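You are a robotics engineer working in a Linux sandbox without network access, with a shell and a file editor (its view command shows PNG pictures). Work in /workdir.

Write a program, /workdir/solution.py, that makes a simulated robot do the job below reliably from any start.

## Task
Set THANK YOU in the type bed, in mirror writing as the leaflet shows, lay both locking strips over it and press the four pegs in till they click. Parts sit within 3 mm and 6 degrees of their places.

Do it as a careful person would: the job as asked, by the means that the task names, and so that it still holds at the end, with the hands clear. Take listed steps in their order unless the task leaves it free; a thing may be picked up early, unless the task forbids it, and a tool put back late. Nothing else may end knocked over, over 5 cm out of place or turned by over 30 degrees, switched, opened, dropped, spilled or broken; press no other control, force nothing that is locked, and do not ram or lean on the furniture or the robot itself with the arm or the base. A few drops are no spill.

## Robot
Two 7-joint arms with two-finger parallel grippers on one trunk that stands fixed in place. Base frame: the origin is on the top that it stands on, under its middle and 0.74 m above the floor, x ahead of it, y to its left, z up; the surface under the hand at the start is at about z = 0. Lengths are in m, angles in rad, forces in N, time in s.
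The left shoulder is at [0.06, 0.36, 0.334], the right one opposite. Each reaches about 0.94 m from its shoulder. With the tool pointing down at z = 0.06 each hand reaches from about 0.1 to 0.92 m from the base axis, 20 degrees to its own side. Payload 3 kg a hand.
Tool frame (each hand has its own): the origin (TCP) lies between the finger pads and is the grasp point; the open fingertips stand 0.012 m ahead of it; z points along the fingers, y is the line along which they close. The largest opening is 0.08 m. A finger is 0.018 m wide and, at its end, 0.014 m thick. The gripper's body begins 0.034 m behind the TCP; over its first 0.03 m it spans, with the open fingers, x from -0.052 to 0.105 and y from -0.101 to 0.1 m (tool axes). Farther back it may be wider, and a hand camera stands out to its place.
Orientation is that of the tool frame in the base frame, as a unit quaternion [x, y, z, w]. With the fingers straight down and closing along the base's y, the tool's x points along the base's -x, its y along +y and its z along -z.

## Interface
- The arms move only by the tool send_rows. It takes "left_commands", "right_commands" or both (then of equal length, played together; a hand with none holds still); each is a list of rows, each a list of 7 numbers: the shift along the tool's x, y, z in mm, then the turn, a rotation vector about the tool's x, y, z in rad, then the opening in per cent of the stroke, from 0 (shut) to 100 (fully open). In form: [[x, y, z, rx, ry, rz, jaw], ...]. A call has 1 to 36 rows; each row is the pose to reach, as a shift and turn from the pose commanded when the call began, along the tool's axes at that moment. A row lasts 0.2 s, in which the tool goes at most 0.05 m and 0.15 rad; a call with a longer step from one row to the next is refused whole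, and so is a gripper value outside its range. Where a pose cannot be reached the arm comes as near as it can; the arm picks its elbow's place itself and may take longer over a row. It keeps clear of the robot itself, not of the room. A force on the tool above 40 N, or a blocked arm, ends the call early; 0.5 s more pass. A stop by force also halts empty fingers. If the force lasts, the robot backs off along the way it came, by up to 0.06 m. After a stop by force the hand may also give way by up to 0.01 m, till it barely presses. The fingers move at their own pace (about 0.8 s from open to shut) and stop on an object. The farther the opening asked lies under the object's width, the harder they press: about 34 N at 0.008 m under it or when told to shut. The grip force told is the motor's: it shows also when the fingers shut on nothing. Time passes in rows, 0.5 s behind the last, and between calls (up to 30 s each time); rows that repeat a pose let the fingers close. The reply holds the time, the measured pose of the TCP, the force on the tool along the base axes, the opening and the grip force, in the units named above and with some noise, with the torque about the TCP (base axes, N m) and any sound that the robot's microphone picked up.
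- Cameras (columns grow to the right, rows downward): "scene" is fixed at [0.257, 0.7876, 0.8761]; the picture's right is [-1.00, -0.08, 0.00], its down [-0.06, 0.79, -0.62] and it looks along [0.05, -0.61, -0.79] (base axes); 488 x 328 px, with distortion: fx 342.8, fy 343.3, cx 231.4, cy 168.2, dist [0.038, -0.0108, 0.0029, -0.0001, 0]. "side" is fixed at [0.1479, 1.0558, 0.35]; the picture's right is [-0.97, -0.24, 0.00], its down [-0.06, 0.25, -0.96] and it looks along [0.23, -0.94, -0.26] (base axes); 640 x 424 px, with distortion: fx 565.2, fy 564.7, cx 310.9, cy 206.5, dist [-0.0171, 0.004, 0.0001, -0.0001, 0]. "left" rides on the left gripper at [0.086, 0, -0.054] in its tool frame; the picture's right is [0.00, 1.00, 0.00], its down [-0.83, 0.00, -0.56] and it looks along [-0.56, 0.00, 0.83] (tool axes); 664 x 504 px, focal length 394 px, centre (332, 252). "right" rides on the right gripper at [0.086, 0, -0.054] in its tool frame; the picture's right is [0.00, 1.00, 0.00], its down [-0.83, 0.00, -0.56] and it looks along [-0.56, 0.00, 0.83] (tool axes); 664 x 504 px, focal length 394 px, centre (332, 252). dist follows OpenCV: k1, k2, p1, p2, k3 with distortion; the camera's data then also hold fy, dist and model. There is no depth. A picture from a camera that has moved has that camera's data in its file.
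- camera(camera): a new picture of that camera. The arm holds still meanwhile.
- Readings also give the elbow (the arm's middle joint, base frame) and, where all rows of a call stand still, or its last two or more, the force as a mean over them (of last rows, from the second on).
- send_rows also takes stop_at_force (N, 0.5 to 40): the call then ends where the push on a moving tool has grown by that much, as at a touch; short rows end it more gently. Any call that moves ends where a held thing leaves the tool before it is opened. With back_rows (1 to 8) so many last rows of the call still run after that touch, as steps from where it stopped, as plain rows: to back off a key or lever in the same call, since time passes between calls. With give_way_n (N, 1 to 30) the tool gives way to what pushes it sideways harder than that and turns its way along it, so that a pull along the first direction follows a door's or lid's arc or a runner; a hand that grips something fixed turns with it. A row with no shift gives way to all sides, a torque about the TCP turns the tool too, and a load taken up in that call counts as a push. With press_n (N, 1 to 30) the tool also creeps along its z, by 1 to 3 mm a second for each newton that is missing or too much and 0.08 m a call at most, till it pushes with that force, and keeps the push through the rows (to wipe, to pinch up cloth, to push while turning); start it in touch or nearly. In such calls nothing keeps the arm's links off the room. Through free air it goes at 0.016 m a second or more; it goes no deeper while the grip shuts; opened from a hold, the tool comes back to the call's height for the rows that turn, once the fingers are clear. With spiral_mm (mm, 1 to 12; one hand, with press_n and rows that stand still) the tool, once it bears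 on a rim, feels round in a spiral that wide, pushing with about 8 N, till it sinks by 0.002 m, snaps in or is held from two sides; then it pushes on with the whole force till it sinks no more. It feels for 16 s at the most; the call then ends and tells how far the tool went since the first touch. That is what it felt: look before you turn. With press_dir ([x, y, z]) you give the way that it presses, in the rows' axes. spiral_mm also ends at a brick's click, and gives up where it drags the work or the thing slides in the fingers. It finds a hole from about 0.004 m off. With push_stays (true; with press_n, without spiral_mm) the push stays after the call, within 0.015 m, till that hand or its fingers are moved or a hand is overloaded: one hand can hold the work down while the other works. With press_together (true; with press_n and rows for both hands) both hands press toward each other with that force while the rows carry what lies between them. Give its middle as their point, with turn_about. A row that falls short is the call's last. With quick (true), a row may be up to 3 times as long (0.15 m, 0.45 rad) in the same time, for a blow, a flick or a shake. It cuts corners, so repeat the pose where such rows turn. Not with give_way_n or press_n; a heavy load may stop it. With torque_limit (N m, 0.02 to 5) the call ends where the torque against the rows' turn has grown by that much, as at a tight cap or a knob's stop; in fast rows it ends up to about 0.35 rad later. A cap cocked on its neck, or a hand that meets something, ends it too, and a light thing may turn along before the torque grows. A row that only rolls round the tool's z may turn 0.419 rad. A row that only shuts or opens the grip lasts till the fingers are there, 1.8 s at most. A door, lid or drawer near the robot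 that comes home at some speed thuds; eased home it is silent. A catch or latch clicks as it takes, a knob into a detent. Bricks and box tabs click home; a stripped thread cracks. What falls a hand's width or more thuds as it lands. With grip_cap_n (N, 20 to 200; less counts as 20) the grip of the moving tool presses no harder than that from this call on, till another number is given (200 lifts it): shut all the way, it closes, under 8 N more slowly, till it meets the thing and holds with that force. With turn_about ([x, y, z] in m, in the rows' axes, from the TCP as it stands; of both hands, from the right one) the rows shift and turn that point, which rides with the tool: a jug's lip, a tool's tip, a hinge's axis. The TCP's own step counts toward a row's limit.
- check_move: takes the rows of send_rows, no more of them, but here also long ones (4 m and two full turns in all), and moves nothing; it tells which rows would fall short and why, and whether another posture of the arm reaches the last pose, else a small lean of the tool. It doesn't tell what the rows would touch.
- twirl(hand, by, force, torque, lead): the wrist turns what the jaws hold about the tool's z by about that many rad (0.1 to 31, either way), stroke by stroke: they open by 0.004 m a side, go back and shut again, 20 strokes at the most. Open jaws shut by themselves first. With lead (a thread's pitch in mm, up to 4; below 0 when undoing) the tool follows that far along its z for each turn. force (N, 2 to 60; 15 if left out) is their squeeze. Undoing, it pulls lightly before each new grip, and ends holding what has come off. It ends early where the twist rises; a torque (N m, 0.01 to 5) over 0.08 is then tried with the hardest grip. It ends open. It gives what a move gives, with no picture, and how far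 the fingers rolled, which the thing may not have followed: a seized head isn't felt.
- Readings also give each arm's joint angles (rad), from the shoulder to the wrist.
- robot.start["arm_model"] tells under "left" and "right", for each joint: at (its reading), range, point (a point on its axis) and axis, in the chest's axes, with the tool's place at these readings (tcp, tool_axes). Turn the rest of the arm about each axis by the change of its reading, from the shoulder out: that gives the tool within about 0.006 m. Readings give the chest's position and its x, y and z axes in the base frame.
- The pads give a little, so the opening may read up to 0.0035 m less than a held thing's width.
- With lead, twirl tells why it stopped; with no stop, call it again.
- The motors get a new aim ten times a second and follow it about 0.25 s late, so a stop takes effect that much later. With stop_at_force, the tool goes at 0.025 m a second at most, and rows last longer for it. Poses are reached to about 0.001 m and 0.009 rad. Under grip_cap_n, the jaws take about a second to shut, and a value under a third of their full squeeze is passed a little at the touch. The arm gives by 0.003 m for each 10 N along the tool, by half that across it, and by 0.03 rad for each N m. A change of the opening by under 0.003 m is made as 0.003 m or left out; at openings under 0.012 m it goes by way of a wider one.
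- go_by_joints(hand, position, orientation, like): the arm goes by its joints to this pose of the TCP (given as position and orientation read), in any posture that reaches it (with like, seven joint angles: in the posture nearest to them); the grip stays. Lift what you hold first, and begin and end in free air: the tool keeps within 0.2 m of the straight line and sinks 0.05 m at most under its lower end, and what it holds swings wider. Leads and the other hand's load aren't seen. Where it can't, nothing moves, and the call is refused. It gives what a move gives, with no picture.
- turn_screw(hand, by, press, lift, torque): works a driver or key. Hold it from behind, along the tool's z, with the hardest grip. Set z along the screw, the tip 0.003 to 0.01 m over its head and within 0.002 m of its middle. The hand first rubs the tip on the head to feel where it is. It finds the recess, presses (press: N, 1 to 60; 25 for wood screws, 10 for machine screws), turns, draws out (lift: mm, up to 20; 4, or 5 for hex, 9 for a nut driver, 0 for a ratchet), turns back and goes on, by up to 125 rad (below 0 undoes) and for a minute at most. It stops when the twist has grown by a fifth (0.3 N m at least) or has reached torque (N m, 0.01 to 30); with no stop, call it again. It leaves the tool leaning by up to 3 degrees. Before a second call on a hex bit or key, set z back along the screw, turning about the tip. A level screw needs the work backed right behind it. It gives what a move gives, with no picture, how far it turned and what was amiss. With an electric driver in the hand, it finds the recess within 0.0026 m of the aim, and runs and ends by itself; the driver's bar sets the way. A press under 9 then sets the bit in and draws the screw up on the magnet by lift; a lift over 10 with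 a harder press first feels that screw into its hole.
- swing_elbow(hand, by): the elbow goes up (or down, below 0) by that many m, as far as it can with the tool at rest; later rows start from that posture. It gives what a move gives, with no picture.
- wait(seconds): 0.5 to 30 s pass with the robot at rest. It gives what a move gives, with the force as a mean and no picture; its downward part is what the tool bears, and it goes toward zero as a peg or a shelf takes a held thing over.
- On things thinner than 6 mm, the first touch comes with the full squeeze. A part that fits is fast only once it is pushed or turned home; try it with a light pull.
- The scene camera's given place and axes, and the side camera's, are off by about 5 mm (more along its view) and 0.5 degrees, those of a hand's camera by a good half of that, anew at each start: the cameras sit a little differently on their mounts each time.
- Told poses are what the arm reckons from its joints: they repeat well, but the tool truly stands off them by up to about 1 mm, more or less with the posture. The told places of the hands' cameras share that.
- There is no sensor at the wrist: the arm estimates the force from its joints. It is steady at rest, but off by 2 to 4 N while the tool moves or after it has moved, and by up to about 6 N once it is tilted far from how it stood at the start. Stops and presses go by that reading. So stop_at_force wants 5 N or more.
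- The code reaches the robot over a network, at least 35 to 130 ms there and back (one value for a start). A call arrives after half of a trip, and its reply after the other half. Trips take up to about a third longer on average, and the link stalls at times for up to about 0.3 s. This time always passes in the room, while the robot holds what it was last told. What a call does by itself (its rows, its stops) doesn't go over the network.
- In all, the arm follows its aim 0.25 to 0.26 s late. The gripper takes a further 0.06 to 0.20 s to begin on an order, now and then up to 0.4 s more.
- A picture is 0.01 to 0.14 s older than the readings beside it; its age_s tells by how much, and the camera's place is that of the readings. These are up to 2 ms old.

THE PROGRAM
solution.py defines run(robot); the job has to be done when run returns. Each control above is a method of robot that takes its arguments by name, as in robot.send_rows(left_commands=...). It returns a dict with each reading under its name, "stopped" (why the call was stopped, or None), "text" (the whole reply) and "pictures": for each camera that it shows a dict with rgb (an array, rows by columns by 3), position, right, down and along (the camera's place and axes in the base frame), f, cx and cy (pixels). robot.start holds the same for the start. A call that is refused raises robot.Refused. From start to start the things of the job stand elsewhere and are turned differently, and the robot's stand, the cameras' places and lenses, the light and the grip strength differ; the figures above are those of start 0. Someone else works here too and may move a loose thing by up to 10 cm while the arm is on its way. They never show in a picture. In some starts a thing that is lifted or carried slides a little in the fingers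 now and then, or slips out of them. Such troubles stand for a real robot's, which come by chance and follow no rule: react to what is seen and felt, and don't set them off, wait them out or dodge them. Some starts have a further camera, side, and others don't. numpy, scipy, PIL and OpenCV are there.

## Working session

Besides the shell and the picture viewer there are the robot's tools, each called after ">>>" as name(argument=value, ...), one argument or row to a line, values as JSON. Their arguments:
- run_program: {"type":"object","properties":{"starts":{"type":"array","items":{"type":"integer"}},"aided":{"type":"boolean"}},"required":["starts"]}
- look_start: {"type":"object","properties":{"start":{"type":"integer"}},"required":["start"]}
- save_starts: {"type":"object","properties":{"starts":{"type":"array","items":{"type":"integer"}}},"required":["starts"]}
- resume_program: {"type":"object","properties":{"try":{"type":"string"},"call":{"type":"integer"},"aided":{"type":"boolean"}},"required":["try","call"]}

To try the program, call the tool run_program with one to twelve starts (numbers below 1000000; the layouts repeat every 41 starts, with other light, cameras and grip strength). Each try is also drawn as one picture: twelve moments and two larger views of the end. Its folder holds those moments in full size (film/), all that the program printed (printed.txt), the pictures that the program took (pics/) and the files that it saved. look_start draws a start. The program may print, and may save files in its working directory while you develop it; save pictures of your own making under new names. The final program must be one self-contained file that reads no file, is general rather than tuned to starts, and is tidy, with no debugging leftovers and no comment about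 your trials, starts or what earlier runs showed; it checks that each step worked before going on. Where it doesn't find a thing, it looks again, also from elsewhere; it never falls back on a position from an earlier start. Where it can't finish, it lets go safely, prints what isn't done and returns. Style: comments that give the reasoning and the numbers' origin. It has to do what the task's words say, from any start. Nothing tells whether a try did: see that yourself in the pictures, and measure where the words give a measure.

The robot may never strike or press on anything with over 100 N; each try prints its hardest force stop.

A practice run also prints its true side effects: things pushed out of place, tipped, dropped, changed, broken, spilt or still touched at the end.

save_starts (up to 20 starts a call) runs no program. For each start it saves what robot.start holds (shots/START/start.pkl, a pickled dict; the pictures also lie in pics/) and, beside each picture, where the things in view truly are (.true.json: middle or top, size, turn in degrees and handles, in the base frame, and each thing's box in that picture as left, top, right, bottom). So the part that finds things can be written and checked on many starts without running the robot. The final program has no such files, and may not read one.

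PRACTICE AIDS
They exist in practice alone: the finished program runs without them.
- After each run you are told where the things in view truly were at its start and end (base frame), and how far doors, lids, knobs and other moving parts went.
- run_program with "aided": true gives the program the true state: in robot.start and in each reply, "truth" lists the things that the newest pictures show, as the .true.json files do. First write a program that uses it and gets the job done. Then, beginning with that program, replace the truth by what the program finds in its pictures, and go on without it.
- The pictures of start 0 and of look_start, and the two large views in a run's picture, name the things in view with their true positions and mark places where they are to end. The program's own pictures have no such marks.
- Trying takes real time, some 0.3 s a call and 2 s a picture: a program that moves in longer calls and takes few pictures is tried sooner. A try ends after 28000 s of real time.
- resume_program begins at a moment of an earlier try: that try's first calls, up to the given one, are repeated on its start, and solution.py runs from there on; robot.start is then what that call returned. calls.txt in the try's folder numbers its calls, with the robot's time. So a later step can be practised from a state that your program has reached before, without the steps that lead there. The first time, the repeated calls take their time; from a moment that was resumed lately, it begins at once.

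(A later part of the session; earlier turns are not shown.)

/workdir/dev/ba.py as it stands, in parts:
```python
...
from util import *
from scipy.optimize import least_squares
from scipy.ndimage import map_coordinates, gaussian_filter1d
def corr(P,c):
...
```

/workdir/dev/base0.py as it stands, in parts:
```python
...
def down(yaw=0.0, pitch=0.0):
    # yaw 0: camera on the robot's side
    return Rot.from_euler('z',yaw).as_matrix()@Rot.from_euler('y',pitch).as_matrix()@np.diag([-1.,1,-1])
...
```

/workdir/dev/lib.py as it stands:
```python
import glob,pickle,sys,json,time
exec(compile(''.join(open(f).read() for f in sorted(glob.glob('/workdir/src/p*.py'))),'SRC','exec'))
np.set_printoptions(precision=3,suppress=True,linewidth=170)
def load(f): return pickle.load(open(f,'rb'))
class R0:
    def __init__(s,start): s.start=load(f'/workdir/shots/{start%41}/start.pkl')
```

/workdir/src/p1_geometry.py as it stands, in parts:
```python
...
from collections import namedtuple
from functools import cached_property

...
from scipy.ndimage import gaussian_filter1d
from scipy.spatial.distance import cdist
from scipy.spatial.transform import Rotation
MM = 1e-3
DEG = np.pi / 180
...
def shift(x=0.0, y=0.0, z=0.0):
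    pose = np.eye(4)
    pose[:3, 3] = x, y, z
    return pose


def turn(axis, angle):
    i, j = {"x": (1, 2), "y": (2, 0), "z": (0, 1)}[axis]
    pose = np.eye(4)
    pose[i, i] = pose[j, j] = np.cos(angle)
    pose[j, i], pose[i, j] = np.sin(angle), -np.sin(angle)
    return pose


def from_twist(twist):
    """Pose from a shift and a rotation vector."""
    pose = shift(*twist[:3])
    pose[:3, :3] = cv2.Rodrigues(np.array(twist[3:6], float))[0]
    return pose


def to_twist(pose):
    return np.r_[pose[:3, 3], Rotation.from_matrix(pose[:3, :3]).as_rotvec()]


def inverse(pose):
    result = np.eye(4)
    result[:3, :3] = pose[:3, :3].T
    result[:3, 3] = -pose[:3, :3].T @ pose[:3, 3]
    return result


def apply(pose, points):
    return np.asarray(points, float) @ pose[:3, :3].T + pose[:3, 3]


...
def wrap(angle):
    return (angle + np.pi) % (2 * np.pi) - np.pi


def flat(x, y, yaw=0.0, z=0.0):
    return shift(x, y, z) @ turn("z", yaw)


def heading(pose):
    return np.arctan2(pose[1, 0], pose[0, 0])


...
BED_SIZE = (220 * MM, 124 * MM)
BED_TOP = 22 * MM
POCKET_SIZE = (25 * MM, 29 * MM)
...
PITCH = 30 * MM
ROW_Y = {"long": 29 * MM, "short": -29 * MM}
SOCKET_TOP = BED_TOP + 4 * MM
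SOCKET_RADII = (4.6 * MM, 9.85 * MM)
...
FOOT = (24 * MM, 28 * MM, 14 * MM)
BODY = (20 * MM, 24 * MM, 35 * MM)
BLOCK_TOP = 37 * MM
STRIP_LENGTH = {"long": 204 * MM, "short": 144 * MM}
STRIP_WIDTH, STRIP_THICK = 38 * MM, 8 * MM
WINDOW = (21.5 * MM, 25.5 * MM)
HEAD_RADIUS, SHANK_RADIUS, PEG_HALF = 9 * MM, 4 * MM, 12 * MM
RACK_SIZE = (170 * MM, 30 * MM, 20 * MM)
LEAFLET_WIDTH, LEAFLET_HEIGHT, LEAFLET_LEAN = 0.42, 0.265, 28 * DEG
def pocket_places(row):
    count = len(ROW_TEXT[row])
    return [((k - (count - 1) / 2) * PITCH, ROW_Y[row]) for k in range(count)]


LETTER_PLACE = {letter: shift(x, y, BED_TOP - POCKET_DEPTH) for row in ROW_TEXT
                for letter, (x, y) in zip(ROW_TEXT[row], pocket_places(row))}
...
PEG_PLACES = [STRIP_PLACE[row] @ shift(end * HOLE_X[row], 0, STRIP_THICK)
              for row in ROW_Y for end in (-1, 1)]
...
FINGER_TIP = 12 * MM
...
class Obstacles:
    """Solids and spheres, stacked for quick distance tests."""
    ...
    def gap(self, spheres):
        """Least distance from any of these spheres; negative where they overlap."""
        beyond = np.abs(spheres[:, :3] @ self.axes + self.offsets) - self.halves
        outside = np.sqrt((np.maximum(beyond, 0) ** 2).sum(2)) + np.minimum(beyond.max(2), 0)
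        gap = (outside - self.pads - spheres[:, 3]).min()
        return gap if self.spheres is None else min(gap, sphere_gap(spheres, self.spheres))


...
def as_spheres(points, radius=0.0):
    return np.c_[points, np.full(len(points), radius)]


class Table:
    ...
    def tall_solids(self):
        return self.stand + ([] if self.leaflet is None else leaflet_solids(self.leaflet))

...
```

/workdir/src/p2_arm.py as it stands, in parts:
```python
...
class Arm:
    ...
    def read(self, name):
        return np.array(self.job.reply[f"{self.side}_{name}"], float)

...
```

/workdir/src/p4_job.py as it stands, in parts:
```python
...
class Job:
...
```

View /workdir/pics/m.png

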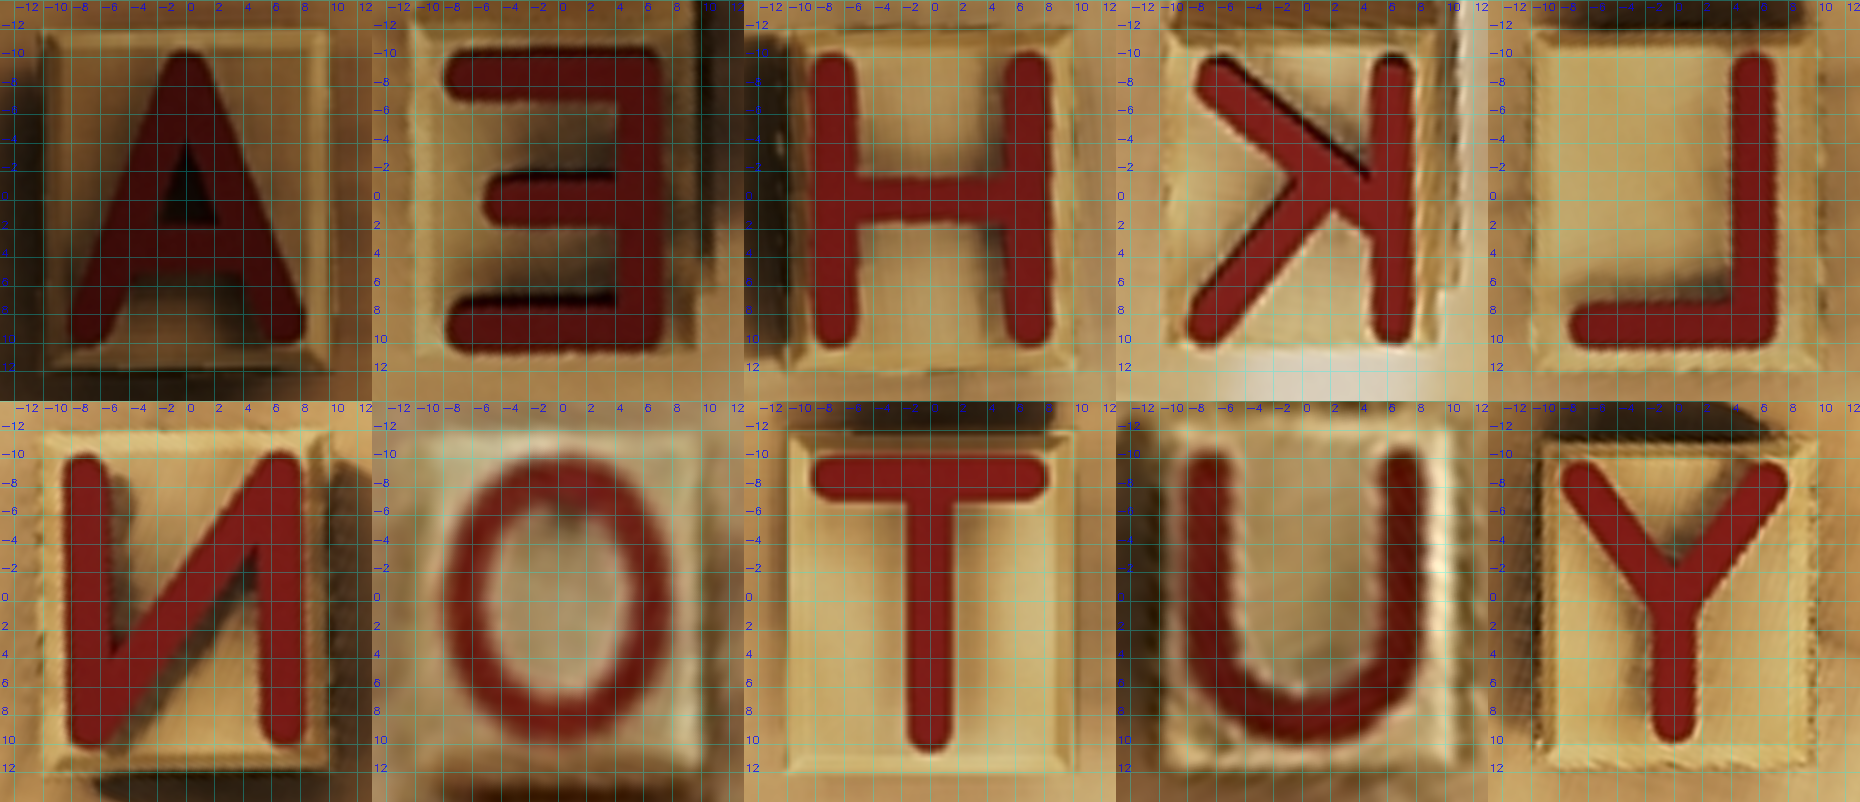

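```bash
cd /workdir && cat > src/p3_vision.py <<'E'


# ---------------------------------------------------------------- what the things look like

def hues(rgb):
    """Log ratios red/green and green/blue: they hardly change with light and shade.
    The added 12 keeps the grain of dark pixels down."""
    logs = np.log(rgb + 12)
    return logs[..., 0] - logs[..., 1], logs[..., 1] - logs[..., 2]


# How much of each colour a pair of hues has. Wood lies between (0.1, 0.15) and (0.5, 0.6),
# letters near (1.1, 0.15), pink (0.55, -0.1), green (-0.9, 0.1), brass (0.4, 1.2), grey (0, 0).
COLOURS = {"red": (1, -0.75), "pink": (1, -1.4), "green": (-1, 0), "brass": (-0.6, 1),
           "wood": (0.7, 0.7), "grey": (-0.7, -0.7)}


def colour(rgb, name):
    if name == "dark":
        return -np.log(rgb.mean(-1) + 12)
    (first, second), weights = hues(rgb), COLOURS[name]
    return weights[0] * first + weights[1] * second


# A shape is a union of convex pieces (arrays of corners) that stands out by one colour.
Shape = namedtuple("Shape", "colour pieces")


def slab(size, heights, x=0.0, y=0.0):
    return np.array([(x + i * size[0] / 2, y + j * size[1] / 2, z)
                     for i in (-1, 1) for j in (-1, 1) for z in heights])


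def disc(radius, heights, x=0.0, y=0.0, corners=32):
    return np.array([(x + radius * np.cos(a), y + radius * np.sin(a), z)
                     for a in np.arange(corners) * 2 * np.pi / corners for z in heights])


def corners_of(box):
    return apply(box.pose, list(itertools.product(*np.outer(box.half + box.pad, (-1, 1)))))


def arc(angles, middle, height):
    return [(np.cos(a), middle + height * np.sin(a)) for a in np.radians(angles)]


# Middle lines of the mirrored letters, in half widths and half heights. E and L are spares.
LETTER_HALF, STROKE_RADIUS = np.array([6.7 * MM, 8.7 * MM]), 1.55 * MM
STROKES = {
    "T": [[(-1, 1), (1, 1)], [(0, 1), (0, -1)]],
    "H": [[(-1, -1), (-1, 1)], [(1, -1), (1, 1)], [(-1, 0), (1, 0)]],
    "A": [[(-1, -1), (0, 1), (1, -1)], [(-0.7, -0.42), (0.7, -0.42)]],
    "N": [[(-1, 1), (-1, -1), (1, 1), (1, -1)]],
    "K": [[(1, -1), (1, 1)], [(1, -0.15), (-0.9, 1)], [(0.3, 0.2), (-1, -1)]],
    "Y": [[(-1, 1), (0, 0), (1, 1)], [(0, 0), (0, -1)]],
    "O": [arc(range(0, 361, 30), 0, 1)],
    "U": [[(-1, 1), *arc(range(180, 361, 30), -0.3, 0.7), (1, 1)]],
    "E": [[(-0.85, 1), (1, 1), (1, -1), (-0.85, -1)], [(1, 0), (-0.47, 0)]],
    "L": [[(0.9, 1), (0.9, -1), (-0.8, -1)]],
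}
HALF_TURN_ALIKE = ("H", "N", "O", "long", "short")


def letter_shape(letter):
    return Shape("red", [np.vstack([disc(STROKE_RADIUS, (BODY[2], BLOCK_TOP), *LETTER_HALF * end, 12)
                                    for end in ends])
                         for line in STROKES[letter] for ends in zip(line, line[1:])])


def strip_shape(row):
    """Two rails, a bar between each two windows, and two end plates with round corners."""
    heights, end, corner = (0, STRIP_THICK), STRIP_LENGTH[row] / 2, 4 * MM
    middles, rail = [x for x, _ in pocket_places(row)], (STRIP_WIDTH - WINDOW[1]) / 2
    pieces = [slab((PITCH - WINDOW[0], STRIP_WIDTH - MM), heights, x + PITCH / 2)
              for x in middles[:-1]]
    for sign in (-1, 1):
        pieces.append(slab((2 * middles[-1] + PITCH, rail), heights, 0,
                           sign * (STRIP_WIDTH - rail) / 2))
        pieces.append(np.vstack(
            [slab((0, STRIP_WIDTH), heights, sign * (middles[-1] + WINDOW[0] / 2))]
            + [disc(corner, heights, sign * (end - corner), y * (STRIP_WIDTH / 2 - corner), 12)
               for y in (-1, 1)]))
    return Shape("green" if row == "long" else "pink", pieces)


BEVEL = 1.3 * MM
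SHAPES = {name: letter_shape(name) for name in STROKES} | {row: strip_shape(row) for row in ROW_Y}
SHAPES["peg"] = Shape("brass", [
    np.vstack([disc(HEAD_RADIUS, (0, PEG_HALF - BEVEL)), disc(HEAD_RADIUS - BEVEL, [PEG_HALF])]),
    np.vstack([disc(SHANK_RADIUS, (MM, BEVEL - PEG_HALF)),
               disc(SHANK_RADIUS - BEVEL, [-PEG_HALF])])])
BLOCK_WOOD = Shape("wood", [slab(FOOT, (0, FOOT[2])),
                            np.vstack([slab(BODY, (MM, BODY[2] - BEVEL)),
                                       slab(np.array(BODY) - 2 * BEVEL, [BODY[2]])])])
BED_SHAPES = [Shape("dark", [slab(POCKET_SIZE, [BED_TOP], *place[:2, 3])
                             for place in LETTER_PLACE.values()]),
              Shape("brass", [disc(SOCKET_RADII[1], (BED_TOP, SOCKET_TOP), *place[:2, 3])
                              for place in PEG_PLACES])]
LEAFLET_SHAPE = Shape("grey", [apply(turn("x", -LEAFLET_LEAN),
                                     slab((LEAFLET_WIDTH, 0), (0.002, 0.15)))])


# ---------------------------------------------------------------- pictures

class View:
    """A picture from a hand's camera."""

    def __init__(self, picture, arm):
        self.rgb = cv2.GaussianBlur(picture["rgb"].astype(np.float32), (0, 0), 0.7)
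        self.arm, self.tool, self.width = arm, arm.pose, arm.width
        self.focal = picture["f"]
        self.centre = np.array([picture["cx"], picture["cy"]]) - 0.5   # as an array index
        self.told = shift(*picture["position"])
        axes = np.array([picture["right"], picture["down"], picture["along"]]).T
        self.told[:3, :3] = Rotation.from_matrix(axes).as_matrix()

    @property
    def pose(self):
        return self.told @ self.arm.mount

    def pixels(self, local):
        """Where points given in the camera's frame appear."""
        return self.focal * local[..., :2] / np.maximum(local[..., 2:], 1e-3) + self.centre

    def project(self, points):
        return self.pixels(apply(inverse(self.pose), points))

    def ground(self, pixels, height):
        """The points at this height that these pixels show; far off, above the horizon."""
        pose, offsets = self.pose, (np.atleast_2d(pixels) - self.centre) / self.focal
        rays = np.c_[offsets, np.ones(len(offsets))] @ pose[:3, :3].T
        return pose[:3, 3] + rays * (height - pose[2, 3]) / np.minimum(rays[:, 2:], -0.05)

    def distance(self, point):
        return np.linalg.norm(point - self.pose[:3, 3])

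    def sample(self, image, pixels):
        return cv2.remap(image, pixels.astype(np.float32), None, cv2.INTER_LINEAR,
                         borderMode=cv2.BORDER_REPLICATE)

    def paint(self, pieces, grow=0):
        """A mask of convex pieces given in the base frame."""
        mask = np.zeros(self.rgb.shape[:2], np.uint8)
        for piece in pieces:
            hull = cv2.convexHull(np.clip(self.project(piece), -1e4, 1e4).astype(np.float32))
            cv2.fillConvexPoly(mask, np.round(hull * 16).astype(np.int32), 1, shift=4)
        return cv2.dilate(mask, np.ones((2 * grow + 1,) * 2, np.uint8)) > 0

    @cached_property
    def hidden(self):
        """The fingers and the picture's rim."""
        pad = slab((18 * MM, 15 * MM), (-5 * MM, FINGER_TIP), 0, 7 * MM)
        stem = np.vstack([slab((19 * MM, 13 * MM), [-3 * MM], 0, 9 * MM),
                          slab((24 * MM, 20 * MM), [-36 * MM], 0, 19 * MM)])
        mask = self.paint([apply(self.tool, (piece + [0, self.width / 2, 0]) * [1, sign, 1])
                           for piece in (pad, stem) for sign in (-1, 1)], grow=5)
        mask[:4] = mask[-4:] = mask[:, :4] = mask[:, -4:] = True
        return mask

    def clear(self, pixels, hidden=None):
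        """Which of these pixels are in the picture and not covered."""
        hidden = self.hidden if hidden is None else hidden
        index = np.clip(np.round(pixels), 0, np.array(hidden.shape[::-1]) - 1).astype(int)
        return ~hidden[index[..., 1], index[..., 0]]

    def blobs(self, mask, height, areas):
        """Patches of the mask whose area, if they lie at this height, is in the given range:
        their pixels and the points that those show."""
        count, labels, stats, middles = cv2.connectedComponentsWithStats(
            (mask & ~self.hidden).astype(np.uint8))
        for label in np.flatnonzero(stats[1:, cv2.CC_STAT_AREA] >= 8) + 1:
            pixel_size = self.distance(self.ground(middles[label], height)[0]) / self.focal
            if areas[0] < stats[label, cv2.CC_STAT_AREA] * pixel_size ** 2 < areas[1]:
                left, top, width, rows = stats[label, :4]
                pixels = np.argwhere(labels[top:top + rows, left:left + width] == label)
                pixels = pixels[:, ::-1] + [left, top]
                yield pixels, self.ground(pixels, height)


# ---------------------------------------------------------------- fitting outlines

def outline(view, pieces, pose):
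    """Points of a shape that lie on its outline in the picture, and the outward directions
    there. The pose is the shape's in the camera's frame."""
    points, normals, owners, sides = [], [], [], []
    for number, piece in enumerate(pieces):
        local = apply(pose, piece)
        if local[:, 2].min() < 0.02:
            continue
        pixels = view.pixels(local)
        ring = cv2.convexHull(pixels.astype(np.float32), returnPoints=False)[:, 0]
        following = np.roll(ring, -1)
        runs = pixels[following] - pixels[ring]
        lengths = np.linalg.norm(runs, axis=1) + 1e-9
        outward = runs[:, ::-1] * [1, -1] / lengths[:, None]
        ends = np.cumsum(lengths)
        marks = np.arange(0.5, ends[-1], np.clip(ends[-1] / 40, 2, 7))
        side = np.searchsorted(ends, marks)
        share = 1 - (ends[side] - marks) / lengths[side]
        points.append(piece[ring[side]] + share[:, None] * (piece[following] - piece[ring])[side])
        normals.append(outward[side])
        owners.append(np.full(len(side), number))
        sides.append((number, outward, (outward * pixels[ring]).sum(1)))
    if not points:
        return np.zeros((0, 3)), np.zeros((0, 2))
    points, normals, owners = np.vstack(points), np.vstack(normals), np.concatenate(owners)
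    beside = view.pixels(apply(pose, points)) + 1.5 * normals
    keep = np.ones(len(points), bool)
    for number, outward, levels in sides:
        keep &= (owners == number) | ((beside @ outward.T - levels).max(1) > 0)
    return points[keep], normals[keep]


def find_edges(view, shape, pose, reach, hidden):
    """Look across the outline, up to `reach` pixels each way, for where the colour ends.
    Returns the points, their directions, the edges' pixels and whether each was found."""
    points, normals = outline(view, shape.pieces, pose)
    pixels = view.pixels(apply(pose, points))
    visible = view.clear(pixels, hidden)
    points, normals, pixels = points[visible], normals[visible], pixels[visible]
    if not len(points):
        return points, normals, pixels, np.zeros(0, bool)
    steps = np.arange(-reach - 3, reach + 3.1, 0.5)
    profiles = view.sample(view.rgb, pixels[:, None] + steps[:, None] * normals[:, None])
    drops = -2 * gaussian_filter1d(colour(profiles, shape.colour), 1.6, axis=1, order=1)
    peaks = (drops >= np.roll(drops, 1, 1)) & (drops >= np.roll(drops, -1, 1))
    best = (drops * peaks * (abs(steps) <= reach) * np.exp(-0.5 * (steps / reach) ** 2)).argmax(1)
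    each = np.arange(len(points))
    found = (drops[each, best] > 0.025) & (abs(steps[best]) <= reach)
    # Log colours put a blurred edge too far to the dark side; plain values place it fairly.
    slopes = gaussian_filter1d(profiles, 1.6, axis=1, order=1)
    strength = (slopes * slopes[each, best][:, None]).sum(2)
    best = (strength * (abs(steps - steps[best, None]) <= 1)).argmax(1).clip(1, len(steps) - 2)
    before, at, after = (strength[each, best + k] for k in (-1, 0, 1))
    fraction = (0.5 * (before - after) / np.minimum(before - 2 * at + after, -1e-9)).clip(-1, 1)
    return points, normals, pixels + (steps[best] + 0.5 * fraction)[:, None] * normals, found


# agreement: the share of the visible outline that lies on an edge; seen: its length in points.
Fit = namedtuple("Fit", "pose agreement seen")


def adjust(views, shapes, placing, spread, reach, covering=()):
    """Least squares for the numbers that placing(numbers, view) turns into the thing's pose in
    the camera's frame. They start at 0 and are expected within `spread`. The search narrows
    from `reach` (m) down to 2 pixels. Returns the numbers, the agreement and the points seen."""
    spread = np.asarray(spread, float)
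    free, numbers = np.flatnonzero(spread), np.zeros(len(spread))
    hidden = [view.hidden | view.paint(covering, 3) if len(covering) else view.hidden
              for view in views]
    for share in (1, 0.6, 0.3, 0.15, 0):
        edges = []
        for view, mask in zip(views, hidden):
            pose = placing(numbers, view)
            per_metre = view.focal / np.linalg.norm(pose[:3, 3])
            width = max(2.0, round(share * reach * per_metre))
            parts = zip(*(find_edges(view, shape, pose, width, mask) for shape in shapes))
            edges.append((view, *map(np.concatenate, parts), width, per_metre))
        found = np.concatenate([edge[4] for edge in edges])
        widths, scales = (np.concatenate([np.full(len(edge[4]), edge[k]) for edge in edges])
                          for k in (5, 6))
        if found.sum() < 8:
            return numbers, 0.0, len(found)

        def misses(numbers):
            return np.concatenate([
                ((view.pixels(apply(placing(numbers, view), points)) - pixels) * normals).sum(1)
                for view, points, normals, pixels, *_ in edges])

        miss = misses(numbers)
        slopes = np.array([(misses(numbers + 1e-5 * np.eye(len(spread))[k]) - miss) / 1e-5
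                           for k in free]).T
        step = np.zeros(len(free))
        for _ in range(5):
            # Neighbouring points err alike, so each counts as if it were off by 1.5 pixels.
            weights = found / (1 + ((miss + slopes @ step) / (0.3 * widths)) ** 2) / 1.5 ** 2
            step = -np.linalg.solve(slopes.T * weights @ slopes + np.diag(spread[free] ** -2.0),
                                    slopes.T * weights @ miss + numbers[free] / spread[free] ** 2)
        numbers[free] += step
    close = abs(misses(numbers)) < np.maximum(1.0, 0.35 * MM * scales)
    return numbers, (found & close).mean(), len(found)


ON_TABLE = (0.01, 0.01, 0, 0, 0, 0.3)


def fit(views, shapes, pose, spread=ON_TABLE, reach=3 * MM, axes=None, covering=()):
    """Refine a pose. Its shifts and turns count along the given axes, or the base's."""
    frame = np.eye(4) if axes is None else axes.copy()
    frame[:3, 3] = pose[:3, 3]
    rest = inverse(frame) @ pose
    cameras = {view: inverse(view.pose) @ frame for view in views}
    twist, agreement, seen = adjust(
        views, shapes, lambda twist, view: cameras[view] @ from_twist(twist) @ rest,
        spread, reach, covering)
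    return Fit(frame @ from_twist(twist) @ rest, agreement, seen)


def calibrate(arm, views, bed):
    """The camera's mount (off by some 3 mm and 0.3 degrees) and the bed's pose, together."""
    def placing(numbers, view):
        return (inverse(view.told @ arm.mount @ from_twist(numbers[:6]))
                @ bed @ from_twist(numbers[6:]))

    spread = [4 * MM] * 3 + [0.008] * 3 + [0.01, 0.01, 0.3 * MM, 0.001, 0.001, 0.05]
    numbers, agreement, seen = adjust(views, BED_SHAPES, placing, spread, 7 * MM)
    arm.mount = arm.mount @ from_twist(numbers[:6])
    return Fit(bed @ from_twist(numbers[6:]), agreement, seen)


# ---------------------------------------------------------------- finding things

def rectangle(points):
    """Pose (x along the long side) and size of the smallest rectangle round these points."""
    (x, y), size, angle = cv2.minAreaRect((points[:, :2] / MM).astype(np.float32))
    return flat(x * MM, y * MM, (angle + 90 * (size[1] > size[0])) * DEG), np.sort(size)[::-1] * MM


def best_fit(fits):
    return max(fits, key=lambda fit: fit.agreement, default=Fit(None, 0.0, 0))


def find_bed(view):
    """A grey patch of the bed's size that has its pockets and sockets."""
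    grey = (colour(view.rgb, "wood") < 0.1) & (colour(view.rgb, "green") < 0.35)
    grey &= view.rgb.mean(2) < 190
    grey = cv2.morphologyEx(grey.astype(np.uint8), cv2.MORPH_OPEN, np.ones((3, 3))) > 0
    fits = []
    for _, points in view.blobs(grey, BED_TOP, (0.008, 0.045)):
        pose, size = rectangle(points)
        if (abs(size - BED_SIZE) < 0.045).all():
            fits += [fit([view], BED_SHAPES, pose @ turn("z", half) @ shift(x, y), reach=8 * MM)
                     for half in (0, np.pi) for x, y in ((0, 0), (-0.01, 0), (0.01, 0),
                                                         (0, -0.01), (0, 0.01))]
    return best_fit(fit for fit in fits if fit.seen > 200)


def find_leaflet(views, bed):
    """The leaflet stands beyond the bed and faces it: search for pale paper on wood."""
    along = np.linspace(-0.195, 0.195, 14)
    rim = [(x, 0, 0.009, x, -0.012, 0) for x in along]
    rim += [(s * 0.203, 0, z, s * 0.225, 0, z) for s in (-1, 1) for z in (0.02, 0.04, 0.06)]
    lean = turn("x", -LEAFLET_LEAN)
    pairs = np.stack([apply(lean, np.array(rim)[:, :3]), np.array(rim)[:, 3:]], axis=1)
    pairs[len(along):, 1] = apply(lean, pairs[len(along):, 1])
    poses = np.array([bed @ flat(x, y, yaw * DEG) for x in np.arange(-0.25, 0.251, 0.01)
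                      for y in np.arange(0.14, 0.4, 0.006) for yaw in range(-12, 13, 2)])
    points = np.einsum("nij,pj->npi", poses[:, :3, :3], pairs.reshape(-1, 3)) + poses[:, None, :3, 3]
    scores = np.zeros(len(poses))
    for view in views:
        pixels = view.project(points)
        wood = view.sample(colour(view.rgb, "wood").clip(0.1, 0.3), pixels).reshape(len(poses), -1, 2)
        visible = view.clear(pixels).reshape(len(poses), -1, 2).all(2)
        scores += ((wood[..., 1] - wood[..., 0]) * visible).sum(1)
    return fit(views, [LEAFLET_SHAPE], poses[scores.argmax()], reach=8 * MM)


def find_rack(views):
    """Four dark holes in wood, 40 mm apart, in a row."""
    for view in views:
        light = view.rgb.mean(2)
        around = cv2.medianBlur(view.rgb.astype(np.uint8), 31).astype(np.float32)
        dark = (light < 0.5 * around.mean(2)) & (colour(around, "wood") > 0.15)
        holes = np.array([points.mean(0)[:2] for _, points
                          in view.blobs(dark, RACK_SIZE[2], (20 * MM ** 2, 110 * MM ** 2))])
        for a, b in itertools.combinations(holes, 2):
            if (abs(np.linalg.norm(b - a) - 120 * MM) < 4 * MM
                    and cdist([a + (b - a) / 3, b + (a - b) / 3], holes).min(1).max() < 3 * MM):
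                return flat(*(a + b) / 2, np.arctan2(*(b - a)[::-1]))
    return None


PATCH = np.stack(np.meshgrid(*[np.arange(-16, 16.1, 0.8) * MM] * 2), axis=-1)


def unit_rows(rows):
    rows = rows - rows.mean(-1, keepdims=True)
    return rows / (np.linalg.norm(rows, axis=-1, keepdims=True) + 1e-9)


@cache
def letter_templates():
    """Each letter at every 6 degrees on PATCH, centred on its ink: letters, the blocks' poses
    on the patch, and the pictures as unit rows."""
    letters, poses, rows, grid = [], [], [], PATCH.reshape(-1, 2)
    for letter, lines in STROKES.items():
        ink = np.vstack([np.linspace(a, b, 24) for line in lines for a, b in zip(line, line[1:])])
        ink = ink * LETTER_HALF
        middle = grid[cdist(grid, ink).min(1) < STROKE_RADIUS].mean(0)
        for yaw in np.arange(0, 360, 6) * DEG:
            pose = turn("z", yaw) @ shift(*-middle)
            inked = ink @ pose[:2, :2].T + pose[:2, 3]
            letters.append(letter)
            poses.append(pose)
            rows.append((0.5 + (STROKE_RADIUS - cdist(grid, inked).min(1)) / (2 * MM)).clip(0, 1))
    return letters, poses, unit_rows(np.array(rows))


Sighting = namedtuple("Sighting", "name pose agreement distance")


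def sight_blocks(view, base):
    red = colour(view.rgb, "red")
    letters, poses, templates = letter_templates()
    height = base + BLOCK_TOP - MM
    joined = cv2.morphologyEx((red > 0.27).astype(np.uint8), cv2.MORPH_CLOSE, np.ones((3, 3))) > 0
    for pixels, points in view.blobs(joined, height, (35 * MM ** 2, 330 * MM ** 2)):
        middle = points.mean(0)
        if np.linalg.norm(points - middle, axis=1).max() > 19 * MM:
            continue
        patch = view.project(middle + np.dstack([PATCH, 0 * PATCH[..., 0]]))
        likeness = templates @ unit_rows(view.sample(red.clip(0.05, 0.7), patch).ravel())
        ranked = np.argsort(-likeness)
        rivals = [next(k for k in ranked if letters[k] == letter)
                  for letter in list(dict.fromkeys(letters[k] for k in ranked[:40]))[:2]]
        fits = [(letters[k], fit([view], [SHAPES[letters[k]]], shift(*middle[:2], base) @ poses[k],
                                 reach=1.5 * MM), likeness[k])
                for k in rivals if likeness[k] > max(0.55, likeness.max() - 0.08)]
        if fits:
            letter, found, _ = max(fits, key=lambda each: each[1].agreement + each[2])
            yield letter, found


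def sight_strips(view, base):
    pink = (colour(view.rgb, "pink") > 0.25) & (hues(view.rgb)[1] < 0.08)
    for row, mask in (("long", colour(view.rgb, "green") > 0.35), ("short", pink)):
        for _, points in view.blobs(mask, base + STRIP_THICK / 2, (0.0012, 0.008)):
            pose, size = rectangle(points)
            if abs(size[0] - STRIP_LENGTH[row]) < 0.018 and abs(size[1] - STRIP_WIDTH) < 0.018:
                yield row, fit([view], [SHAPES[row]], shift(z=base) @ pose, reach=4 * MM)


def sight_pegs(view, base):
    """A peg lies on its head's rim with its axis level, or stands on its head."""
    mask = colour(view.rgb, "brass") > 0.5
    mask = cv2.morphologyEx(mask.astype(np.uint8), cv2.MORPH_CLOSE, np.ones((3, 3))) > 0
    # The peg's outline has its middle 3.5 mm inside the head.
    rests = [turn("z", yaw) @ turn("y", np.pi / 2) @ shift(z=-3.5 * MM)
             for yaw in np.arange(0, 360, 15) * DEG] + [shift(z=3 * MM) @ turn("x", np.pi)]
    for pixels, points in view.blobs(mask, base + HEAD_RADIUS, (90 * MM ** 2, 520 * MM ** 2)):
        poses = [shift(*points.mean(0)) @ rest for rest in rests]

        def overlap(pose):
            hulls = [cv2.convexHull(view.project(apply(pose, piece)).astype(np.float32))
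                     for piece in SHAPES["peg"].pieces]
            corner = pixels.min(0) - 20
            drawn = np.zeros((np.ptp(pixels, axis=0) + 41)[::-1], np.uint8)
            for hull in hulls:
                cv2.fillConvexPoly(drawn, np.round(hull - corner).astype(np.int32), 1)
            shared = drawn[tuple((pixels - corner).T[::-1])].sum()
            return shared / (drawn.sum() + len(pixels) - shared)

        yield "peg", best_fit(fit([view], [SHAPES["peg"]], pose, reach=2.5 * MM)
                              for pose in sorted(poses, key=overlap)[-2:])


def sight_parts(view, table, base=0.0):
    """The loose parts in a picture that rest at this height. Prints on the leaflet and the
    wall are told by the line of sight, the bed's sockets by their place."""
    tall, sightings = Obstacles(table.tall_solids()), []
    sockets = np.array([(table.bed @ place)[:3, 3] for place in PEG_PLACES])
    for finder in (sight_blocks, sight_strips, sight_pegs):
        for name, found in finder(view, base):
            place = found.pose[:3, 3] + [0, 0, BLOCK_TOP * (name in STROKES)]
            line = as_spheres(np.linspace(place, view.pose[:3, 3], 80)[2:], -7 * MM)
            socket = np.linalg.norm(view.project(sockets) - view.project(place), axis=1).min()
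            if tall.gap(line) > 0 and socket * view.distance(place) / view.focal > 12 * MM:
                sightings.append(Sighting(name, found.pose, found.agreement, view.distance(place)))
    return sightings
E
sed -i 's/from functools import cached_property/from functools import cache, cached_property/' src/p1_geometry.py
cat >> dev/lib.py <<'E'
def views_of(run,start,job=None,sel=None):
    job=job or Job(R0(start)); out=[]
    for f in sorted(glob.glob(run+'/v*.pkl')):
        if sel and int(f[-7:-4]) not in sel: continue
        P=load(f); job.reply=P['read']; v=View(P,job.arms[P['cam']=='right']); v.P=P; v.f=f; out.append(v)
    return job,out
def draw(view,items,scale=1):
    im=cv2.resize(np.ascontiguousarray(view.P['rgb'][...,::-1]),None,fx=scale,fy=scale,interpolation=cv2.INTER_CUBIC)
    h=cv2.resize(view.hidden.astype(np.uint8),None,fx=scale,fy=scale,interpolation=0)
    cv2.drawContours(im,cv2.findContours(h,cv2.RETR_LIST,cv2.CHAIN_APPROX_NONE)[0],-1,(255,255,0),1)
    for shapes,pose,label in items:
        loc=inverse(view.pose)@pose
        for sh in shapes:
            p,n=outline(view,sh.pieces,loc)
            for u in (view.pixels(apply(loc,p))+0.5)*scale-0.5: cv2.circle(im,tuple(np.round(np.clip(u,-1e4,1e4)).astype(int)),0 if scale<2 else 1,(255,0,0),-1)
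        u=np.clip((view.project(pose[:3,3])*scale),-1e4,1e4).astype(int)
        if label: cv2.putText(im,label,(u[0]+10,u[1]+22),0,0.45,(255,0,0),1)
    return im
def sheet(ims,cols,out='pics/m.png'):
    h=max(i.shape[0] for i in ims); w=max(i.shape[1] for i in ims)
    ims=[np.pad(i,((0,h-i.shape[0]),(0,w-i.shape[1]),(0,0))) for i in ims]
    while len(ims)%cols: ims.append(ims[0]*0)
    cv2.imwrite('/workdir/'+out,np.vstack([np.hstack(ims[k:k+cols]) for k in range(0,len(ims),cols)]))
def short(n): return n[7].upper() if 'block' in n else n.split()[0] if 'strip' in n else 'peg' if 'peg' in n else n
E
cat > dev/t3.py <<'E'
exec(open('dev/lib.py').read())
for run,s in [('runs/009_start1',1)]+[(f'runs/010_start{s}',s) for s in (19,2,3,5,6,9,12,21)]:
    job,V=views_of(run,s); t=time.time()
    F=[find_bed(v) for v in V[:8]]
    print(s,'bed',[round(float(f.agreement),2) for f in F],round(time.time()-t,1))
    bed=best_fit(F).pose; t=time.time()
    lf=find_leaflet(V[:2],bed); tr=[x for v in V for x in v.P['truth'] if x['name']=='leaflet'][0]
    T=flat(*tr['centre'][:2],tr['yaw']*DEG)@shift(y=-0.0965)
    print('   leaflet',round(lf.agreement,2),lf.seen,(to_twist(inverse(T)@lf.pose)*1000).round(0),'in bed',to_twist(inverse(bed)@T).round(3),round(time.time()-t,1))
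    for arm in job.arms:
        vs=[v for v in V if v.arm is arm and v.clear(v.project(bed[:3,3]))]
        if vs:
            c=calibrate(arm,vs,bed); print('   cal',len(vs),round(c.agreement,2),(to_twist(arm.mount)*1000).round(1),to_twist(c.pose).round(4))
    r=find_rack(V[2:8]); print('   rack',None if r is None else to_twist(inverse(bed)@r).round(3))
E
python dev/t3.py
```

```text
1 bed [0.99, 0.84, 0.84, 0.55, 0.0, 0.0, 0.0, 0.0] 0.9
   leaflet 0.67 99 [-2.  0.  0.  0.  0.  1.] in bed [ 0.002  0.257  0.     0.     0.    -0.002] 0.6
   cal 4 0.93 [-0.1  0.9 -3.7  1.7 -3.8  1.8] [ 0.31  0.2   0.   -0.   -0.   -1.57]
   rack [0.242 0.13  0.    0.    0.    3.139]
19 bed [0.95, 0.93] 0.4
   leaflet 0.44 186 [ 6.  3.  0.  0.  0. -8.] in bed [0.067 0.221 0.    0.    0.    0.069] 0.5
   cal 1 0.95 [-0.   0.9 -1.4 -2.4  0.9  1.3] [ 0.287  0.128 -0.    -0.     0.    -2.356]
   cal 1 0.91 [ 0.4  1.3 -2.4 -3.6  2.5  0.8] [ 0.29   0.132 -0.    -0.    -0.    -2.36 ]
   rack None
2 bed [0.93, 0.71, 0.93, 0.9, 0.0, 0.56, 0.49, 0.0] 0.9
   leaflet 0.35 200 [3. 2. 0. 0. 0. 7.] in bed [ 0.006  0.246  0.     0.     0.    -0.073] 0.6
   cal 3 0.92 [-3.1  2.5 -0.3  3.5 -0.4  7.4] [ 0.259  0.05   0.    -0.    -0.    -1.576]
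   cal 3 0.36 [-0.5  4.4 -7.7 -5.5  4.5 -4. ] [ 0.261  0.063 -0.     0.    -0.    -1.568]
   rack [0.241 0.127 0.    0.    0.    3.137]
3 bed [0.9, 0.89, 0.84, 0.86, 0.0, 0.0, 0.0, 0.0] 0.6
   leaflet 0.27 190 [ 1.  1.  0.  0.  0. 11.] in bed [-0.058  0.239  0.     0.     0.    -0.018] 0.6
   cal 3 0.93 [-1.1  3.6 -4.5 -5.6  0.3  2. ] [ 0.259  0.148  0.    -0.    -0.    -1.571]
   cal 2 0.9 [-0.6  0.9  3.3 -1.6  2.5  4.8] [ 0.262  0.152  0.     0.    -0.    -1.573]
   rack [ 0.246  0.127  0.     0.     0.    -0.002]
5 bed [0.81, 0.79, 0.57, 0.0, 0.0, 0.0, 0.6, 0.0] 0.9
   leaflet 0.33 190 [ 1. -1.  0.  0.  0.  1.] in bed [ 0.006  0.263  0.     0.     0.    -0.   ] 0.6
   cal 3 0.9 [ 0.3 -2.6  9.   3.   4.8  4.1] [ 0.309  0.099  0.     0.    -0.    -1.574]
   cal 2 0.9 [ 0.5 -0.  -2.8 -3.6 -7.6 -0.4] [ 0.309  0.1   -0.     0.    -0.    -1.568]
   rack [0.234 0.134 0.    0.    0.    3.139]
6 bed [0.97, 0.89, 0.0, 0.91, 0.0, 0.86, 0.89, 0.0] 1.0
   leaflet 0.26 191 [ 3.  6.  0.  0.  0. -4.] in bed [-0.024  0.256  0.     0.     0.    -0.016] 0.5
   cal 3 0.94 [-1.5 -1.7 -0.2 -2.4  5.2  1.9] [ 0.309 -0.051 -0.     0.     0.    -1.571]
   cal 5 0.91 [-0.1  0.4  2.6 -2.   4.1  3.4] [ 0.311 -0.049  0.    -0.     0.    -1.571]
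   rack [ 0.237  0.133  0.    -0.    -0.    -3.14 ]
9 bed [0.99, 0.9, 0.94, 0.91, 0.0, 0.89, 0.89, 0.0] 1.3
   leaflet 0.3 204 [  1.   0.   0.   0.   0. -24.] in bed [-0.002  0.264  0.     0.     0.    -0.002] 0.6
   cal 3 0.94 [ 0.4  0.  -0.3  1.1  4.7  6.3] [ 0.308 -0.001 -0.     0.    -0.    -1.573]
   cal 4 0.47 [ 4.1  8.6  4.7  7.  12.  -6.6] [ 0.3    0.009  0.    -0.     0.    -1.571]
   rack [0.224 0.139 0.    0.    0.    3.139]
12 bed [0.96, 0.89, 0.91, 0.83, 0.0, 0.0, 0.91, 0.0] 0.8
   leaflet 0.39 188 [2. 4. 0. 0. 0. 0.] in bed [-0.09   0.243  0.     0.     0.    -0.005] 0.5
   cal 3 0.93 [ 0.1  2.7 -2.2  6.2 -7.6  1.5] [ 0.31   0.099 -0.     0.    -0.    -1.571]
   cal 2 0.91 [-1.2  2.4 -3.6 -2.3  0.7  0.5] [ 0.312  0.1   -0.     0.    -0.    -1.573]
   rack [0.239 0.127 0.    0.    0.    3.136]
21 bed [0.98, 0.85, 0.88, 0.66, 0.0, 0.89, 0.87, 0.0] 0.9
   leaflet 0.25 192 [ 2. -2.  0.  0.  0.  3.] in bed [0.04  0.253 0.    0.    0.    0.005] 0.6
   cal 3 0.93 [-0.8  4.8  4.1 -3.6  2.9 -2.1] [ 0.26  -0.002  0.     0.     0.    -1.573]
   cal 3 0.72 [  3.2   0.1  -3.1  -2.1  -3.2 -11. ] [ 0.259  0.002 -0.    -0.    -0.    -1.57 ]
   rack [ 0.241  0.136  0.    -0.    -0.    -3.138]
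```

```bash
cd /workdir && python - <<'E'
s=open('src/p3_vision.py').read()
a=s.index("def calibrate("); b=s.index("# ---------------------------------------------------------------- finding things")
s=s[:a]+'''def best_fit(fits):
    return max(fits, key=lambda fit: fit.agreement, default=Fit(None, 0.0, 0))


def fit_bed_near(view, bed):
    """The rows of pockets have many false fits, so several starts are tried."""
    starts = ((0, 0), (-0.01, 0), (0.01, 0), (0, -0.01), (0, 0.01))
    return best_fit(fit([view], BED_SHAPES, bed @ shift(x, y), reach=8 * MM) for x, y in starts)


def calibrate(arm, views, bed):
    """The camera's mount (off by some 3 mm and 0.3 degrees) and the bed's pose, together."""
    def placing(numbers, view):
        return (inverse(view.told @ arm.mount @ from_twist(numbers[:6]))
                @ bed @ from_twist(numbers[6:]))

    def misses(numbers):
        return np.concatenate([numbers / spread] + [
            (view.pixels(apply(placing(numbers, view), sockets)) - seen).ravel() / 2
            for view, seen in sightings])

    # First so that the bed lies where each picture alone has it, then edge by edge.
    spread = np.array([4 * MM] * 3 + [0.008] * 3 + [0.01, 0.01, 0.3 * MM, 0.001, 0.001, 0.05])
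    sockets = np.array([place[:3, 3] for place in PEG_PLACES])
    sightings = [(view, view.project(apply(fit_bed_near(view, bed).pose, sockets)))
                 for view in views]
    rough = least_squares(misses, np.zeros(12), x_scale=spread, loss="soft_l1").x
    fine, agreement, seen = adjust(views, BED_SHAPES, lambda more, view: placing(rough + more, view),
                                   spread, 3 * MM)
    arm.mount = arm.mount @ from_twist((rough + fine)[:6])
    return Fit(bed @ from_twist((rough + fine)[6:]), agreement, seen)


'''+s[b:]
s=s.replace('''def best_fit(fits):
    return max(fits, key=lambda fit: fit.agreement, default=Fit(None, 0.0, 0))


def find_bed''','def find_bed')
s=s.replace('''            fits += [fit([view], BED_SHAPES, pose @ turn("z", half) @ shift(x, y), reach=8 * MM)
                     for half in (0, np.pi) for x, y in ((0, 0), (-0.01, 0), (0.01, 0),
                                                         (0, -0.01), (0, 0.01))]
''','''            fits += [fit_bed_near(view, pose @ turn("z", half)) for half in (0, np.pi)]
''')
s=s.replace("(0.002, 0.15)))])","(0.002, 0.3)))])")
open('src/p3_vision.py','w').write(s)
s=open('src/p1_geometry.py').read()
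s=s.replace("from scipy.spatial.distance","from scipy.optimize import least_squares\nfrom scipy.spatial.distance")
open('src/p1_geometry.py','w').write(s)
E
cat >> dev/lib.py <<'E'
def prepared(run,s):
    job,V=views_of(run,s)
    job.table.bed=bed=best_fit(find_bed(v) for v in V[:4]).pose; ag=[]
    for arm in job.arms:
        vs=[v for v in V if v.arm is arm and v.clear(v.project(bed[:3,3])) and v.distance(bed[:3,3])>0.2]
        if vs: c=calibrate(arm,vs,bed); ag.append((len(vs),round(float(c.agreement),2))); arm.bed=c.pose
    job.table.leaflet=find_leaflet(V[:2],bed).pose
    return job,V,ag
def compare(v,S):
    """rows: name, status, errors"""
    out=[]; used=set()
    for t in v.P['truth']:
        n=short(t['name'])
        if n not in SHAPES: continue
        c=np.array(t['centre']); top=c+[0,0,0.018*(n in STROKES)]
        mid=lambda s:apply(s.pose,[0,0,0])[:2]
        near=[k for k,s in enumerate(S) if np.linalg.norm(mid(s)-c[:2])<0.015]
        if not near:
            L=t['size'][0]/2 if n in ROW_Y else 0.012; a=t['yaw']*DEG
            pts=[top+L*np.array([np.cos(a),np.sin(a),0])*k+0.013*j*np.array([-np.sin(a),np.cos(a),0]) for k in(-1,0,1) for j in(-1,1)]
            if v.clear(v.project(pts)).all(): out.append((n,'MISS',round(v.distance(c),2),0,0,0,c))
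            continue
        s=S[near[0]]; used.add(near[0])
        if n=='peg': z=s.pose[:3,2]; dy=wrap(2*(np.arctan2(z[1],z[0])-t['yaw']*DEG))/2
        else:
            dy=wrap(heading(s.pose)-t['yaw']*DEG)
            if n in HALF_TURN_ALIKE: dy=wrap(2*dy)/2
        out.append((n,'ok' if s.name==n else 'WRONG '+s.name,round(s.distance,2),round(float(s.agreement),2),round(float(np.linalg.norm(mid(s)-c[:2])*1000),1),round(float(dy/DEG),1),c))
    for k,s in enumerate(S):
        if k not in used: out.append((s.name,'FALSE',round(s.distance,2),round(float(s.agreement),2),0,0,s.pose[:3,3]))
    return out
E
cat > dev/t4.py <<'E'
exec(open('dev/lib.py').read())
ALL=[]
for run,s in [('runs/009_start1',1)]+[(f'runs/010_start{s}',s) for s in (19,2,3,5,6,9,12,21)]:
    job,V,ag=prepared(run,s); t=time.time()
    for v in V:
        for r in compare(v,sight_parts(v,job.table)): ALL.append((*r,v.f))
    print(s,ag,round((time.time()-t)/len(V),2))
pickle.dump(ALL,open('/tmp/all.pkl','wb'))
for kind,f in (('block',lambda n:n in STROKES),('strip',lambda n:n in ROW_Y),('peg',lambda n:n=='peg')):
    for lo,hi in((0,.2),(.2,.42),(.42,.52),(.52,2)):
        A=[r for r in ALL if f(r[0]) and lo<=r[2]<hi]; ok=np.array([r[3:6] for r in A if r[1]=='ok']).reshape(-1,3)
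        print(kind,lo,hi,'ok',len(ok),'miss',sum(r[1]=='MISS' for r in A),'wrong',[(r[0],r[1][6:],r[3]) for r in A if r[1][0]=='W'][:8],'false',[r[3] for r in A if r[1]=='FALSE'][:12])
        if len(ok): print('     agree',np.percentile(ok[:,0],[0,10,50]),'err',np.percentile(ok[:,1],[50,90,100]),'yaw',np.percentile(abs(ok[:,2]),[50,90,100]))
E
python dev/t4.py
```

```text
1 [(4, 0.93)] 0.1
19 [(1, 0.95), (1, 0.91)] 0.16
2 [(3, 0.92), (3, 0.91)] 0.08
3 [(3, 0.93), (2, 0.9)] 0.08
5 [(3, 0.9), (2, 0.9)] 0.07
6 [(3, 0.94), (5, 0.91)] 0.07
9 [(3, 0.94), (3, 0.89)] 0.08
12 [(3, 0.93), (2, 0.91)] 0.07
21 [(3, 0.93), (3, 0.9)] 0.08
block 0 0.2 ok 41 miss 0 wrong [('N', 'K', 0.62), ('U', 'L', 0.32)] false []
     agree [0.18 0.52 0.67] err [1.5 2.9 3.6] yaw [  0.2   0.8 176.2]
block 0.2 0.42 ok 122 miss 0 wrong [('Y', 'A', 0.51), ('U', 'T', 0.35), ('A', 'L', 0.52), ('Y', 'T', 0.43), ('T', 'L', 0.2), ('H', 'Y', 0.47), ('Y', 'K', 0.42), ('T', 'A', 0.56)] false [0.98, 0.98]
     agree [0.81 0.9  0.96] err [1.4 2.7 5. ] yaw [0.3 0.9 3.4]
block 0.42 0.52 ok 68 miss 5 wrong [('K', 'Y', 0.59), ('N', 'K', 0.26), ('T', 'Y', 0.0)] false [1.0, 0.72, 0.95, 1.0]
     agree [0.77 0.88 0.95] err [1.4  3.16 5.  ] yaw [0.5  1.82 5.  ]
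block 0.52 2 ok 35 miss 54 wrong [('A', 'T', 0.47), ('A', 'Y', 0.52), ('H', 'T', 0.86), ('U', 'L', 0.84), ('A', 'T', 0.68), ('L', 'T', 0.55), ('A', 'T', 0.64), ('N', 'A', 0.59)] false [0.5, 0.41, 1.0, 1.0, 0.44, 0.5, 0.44, 0.97]
     agree [0.76  0.874 0.95 ] err [2.1  3.58 5.5 ] yaw [0.9  4.12 6.7 ]
strip 0 0.2 ok 8 miss 0 wrong [] false []
     agree [0.38  0.429 0.51 ] err [ 9.05 11.87 12.5 ] yaw [0.35 0.53 0.6 ]
strip 0.2 0.42 ok 19 miss 0 wrong [] false []
     agree [0.51 0.74 0.9 ] err [1.9  2.68 8.2 ] yaw [0.4  0.54 0.7 ]
strip 0.42 0.52 ok 15 miss 1 wrong [] false []
     agree [0.53  0.588 0.75 ] err [ 2.2  6.8 12.9] yaw [0.4  0.56 0.6 ]
strip 0.52 2 ok 27 miss 1 wrong [] false [0.13]
     agree [0.68 0.8  0.87] err [2.1  3.58 6.1 ] yaw [0.3  0.54 0.9 ]
peg 0 0.2 ok 25 miss 0 wrong [] false [0.3, 0.17, 0.0, 0.0]
     agree [0.    0.382 0.78 ] err [1.6  3.76 7.6 ] yaw [ 0.5   5.18 61.  ]
peg 0.2 0.42 ok 46 miss 0 wrong [] false [0.24, 0.2, 0.0, 0.24, 0.39, 0.27, 0.29, 0.0, 0.0, 0.0]
     agree [0.    0.645 0.825] err [1.6 4.6 8.1] yaw [ 0.9   4.55 86.  ]
peg 0.42 0.52 ok 39 miss 8 wrong [] false [0.0, 0.0, 0.41, 0.36, 0.5, 0.4, 0.42, 0.0, 0.39, 0.0, 0.39, 0.45]
     agree [0.   0.   0.78] err [ 1.9   6.32 12.1 ] yaw [ 1.5 85.7 89.4]
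peg 0.52 2 ok 51 miss 2 wrong [] false [0.61, 0.0, 0.32, 0.0, 0.0, 0.5, 0.33, 0.21, 0.3, 0.0, 0.35, 0.54]
     agree [0.   0.5  0.88] err [ 2.   7.9 12.9] yaw [ 4.  49.  79.4]
```

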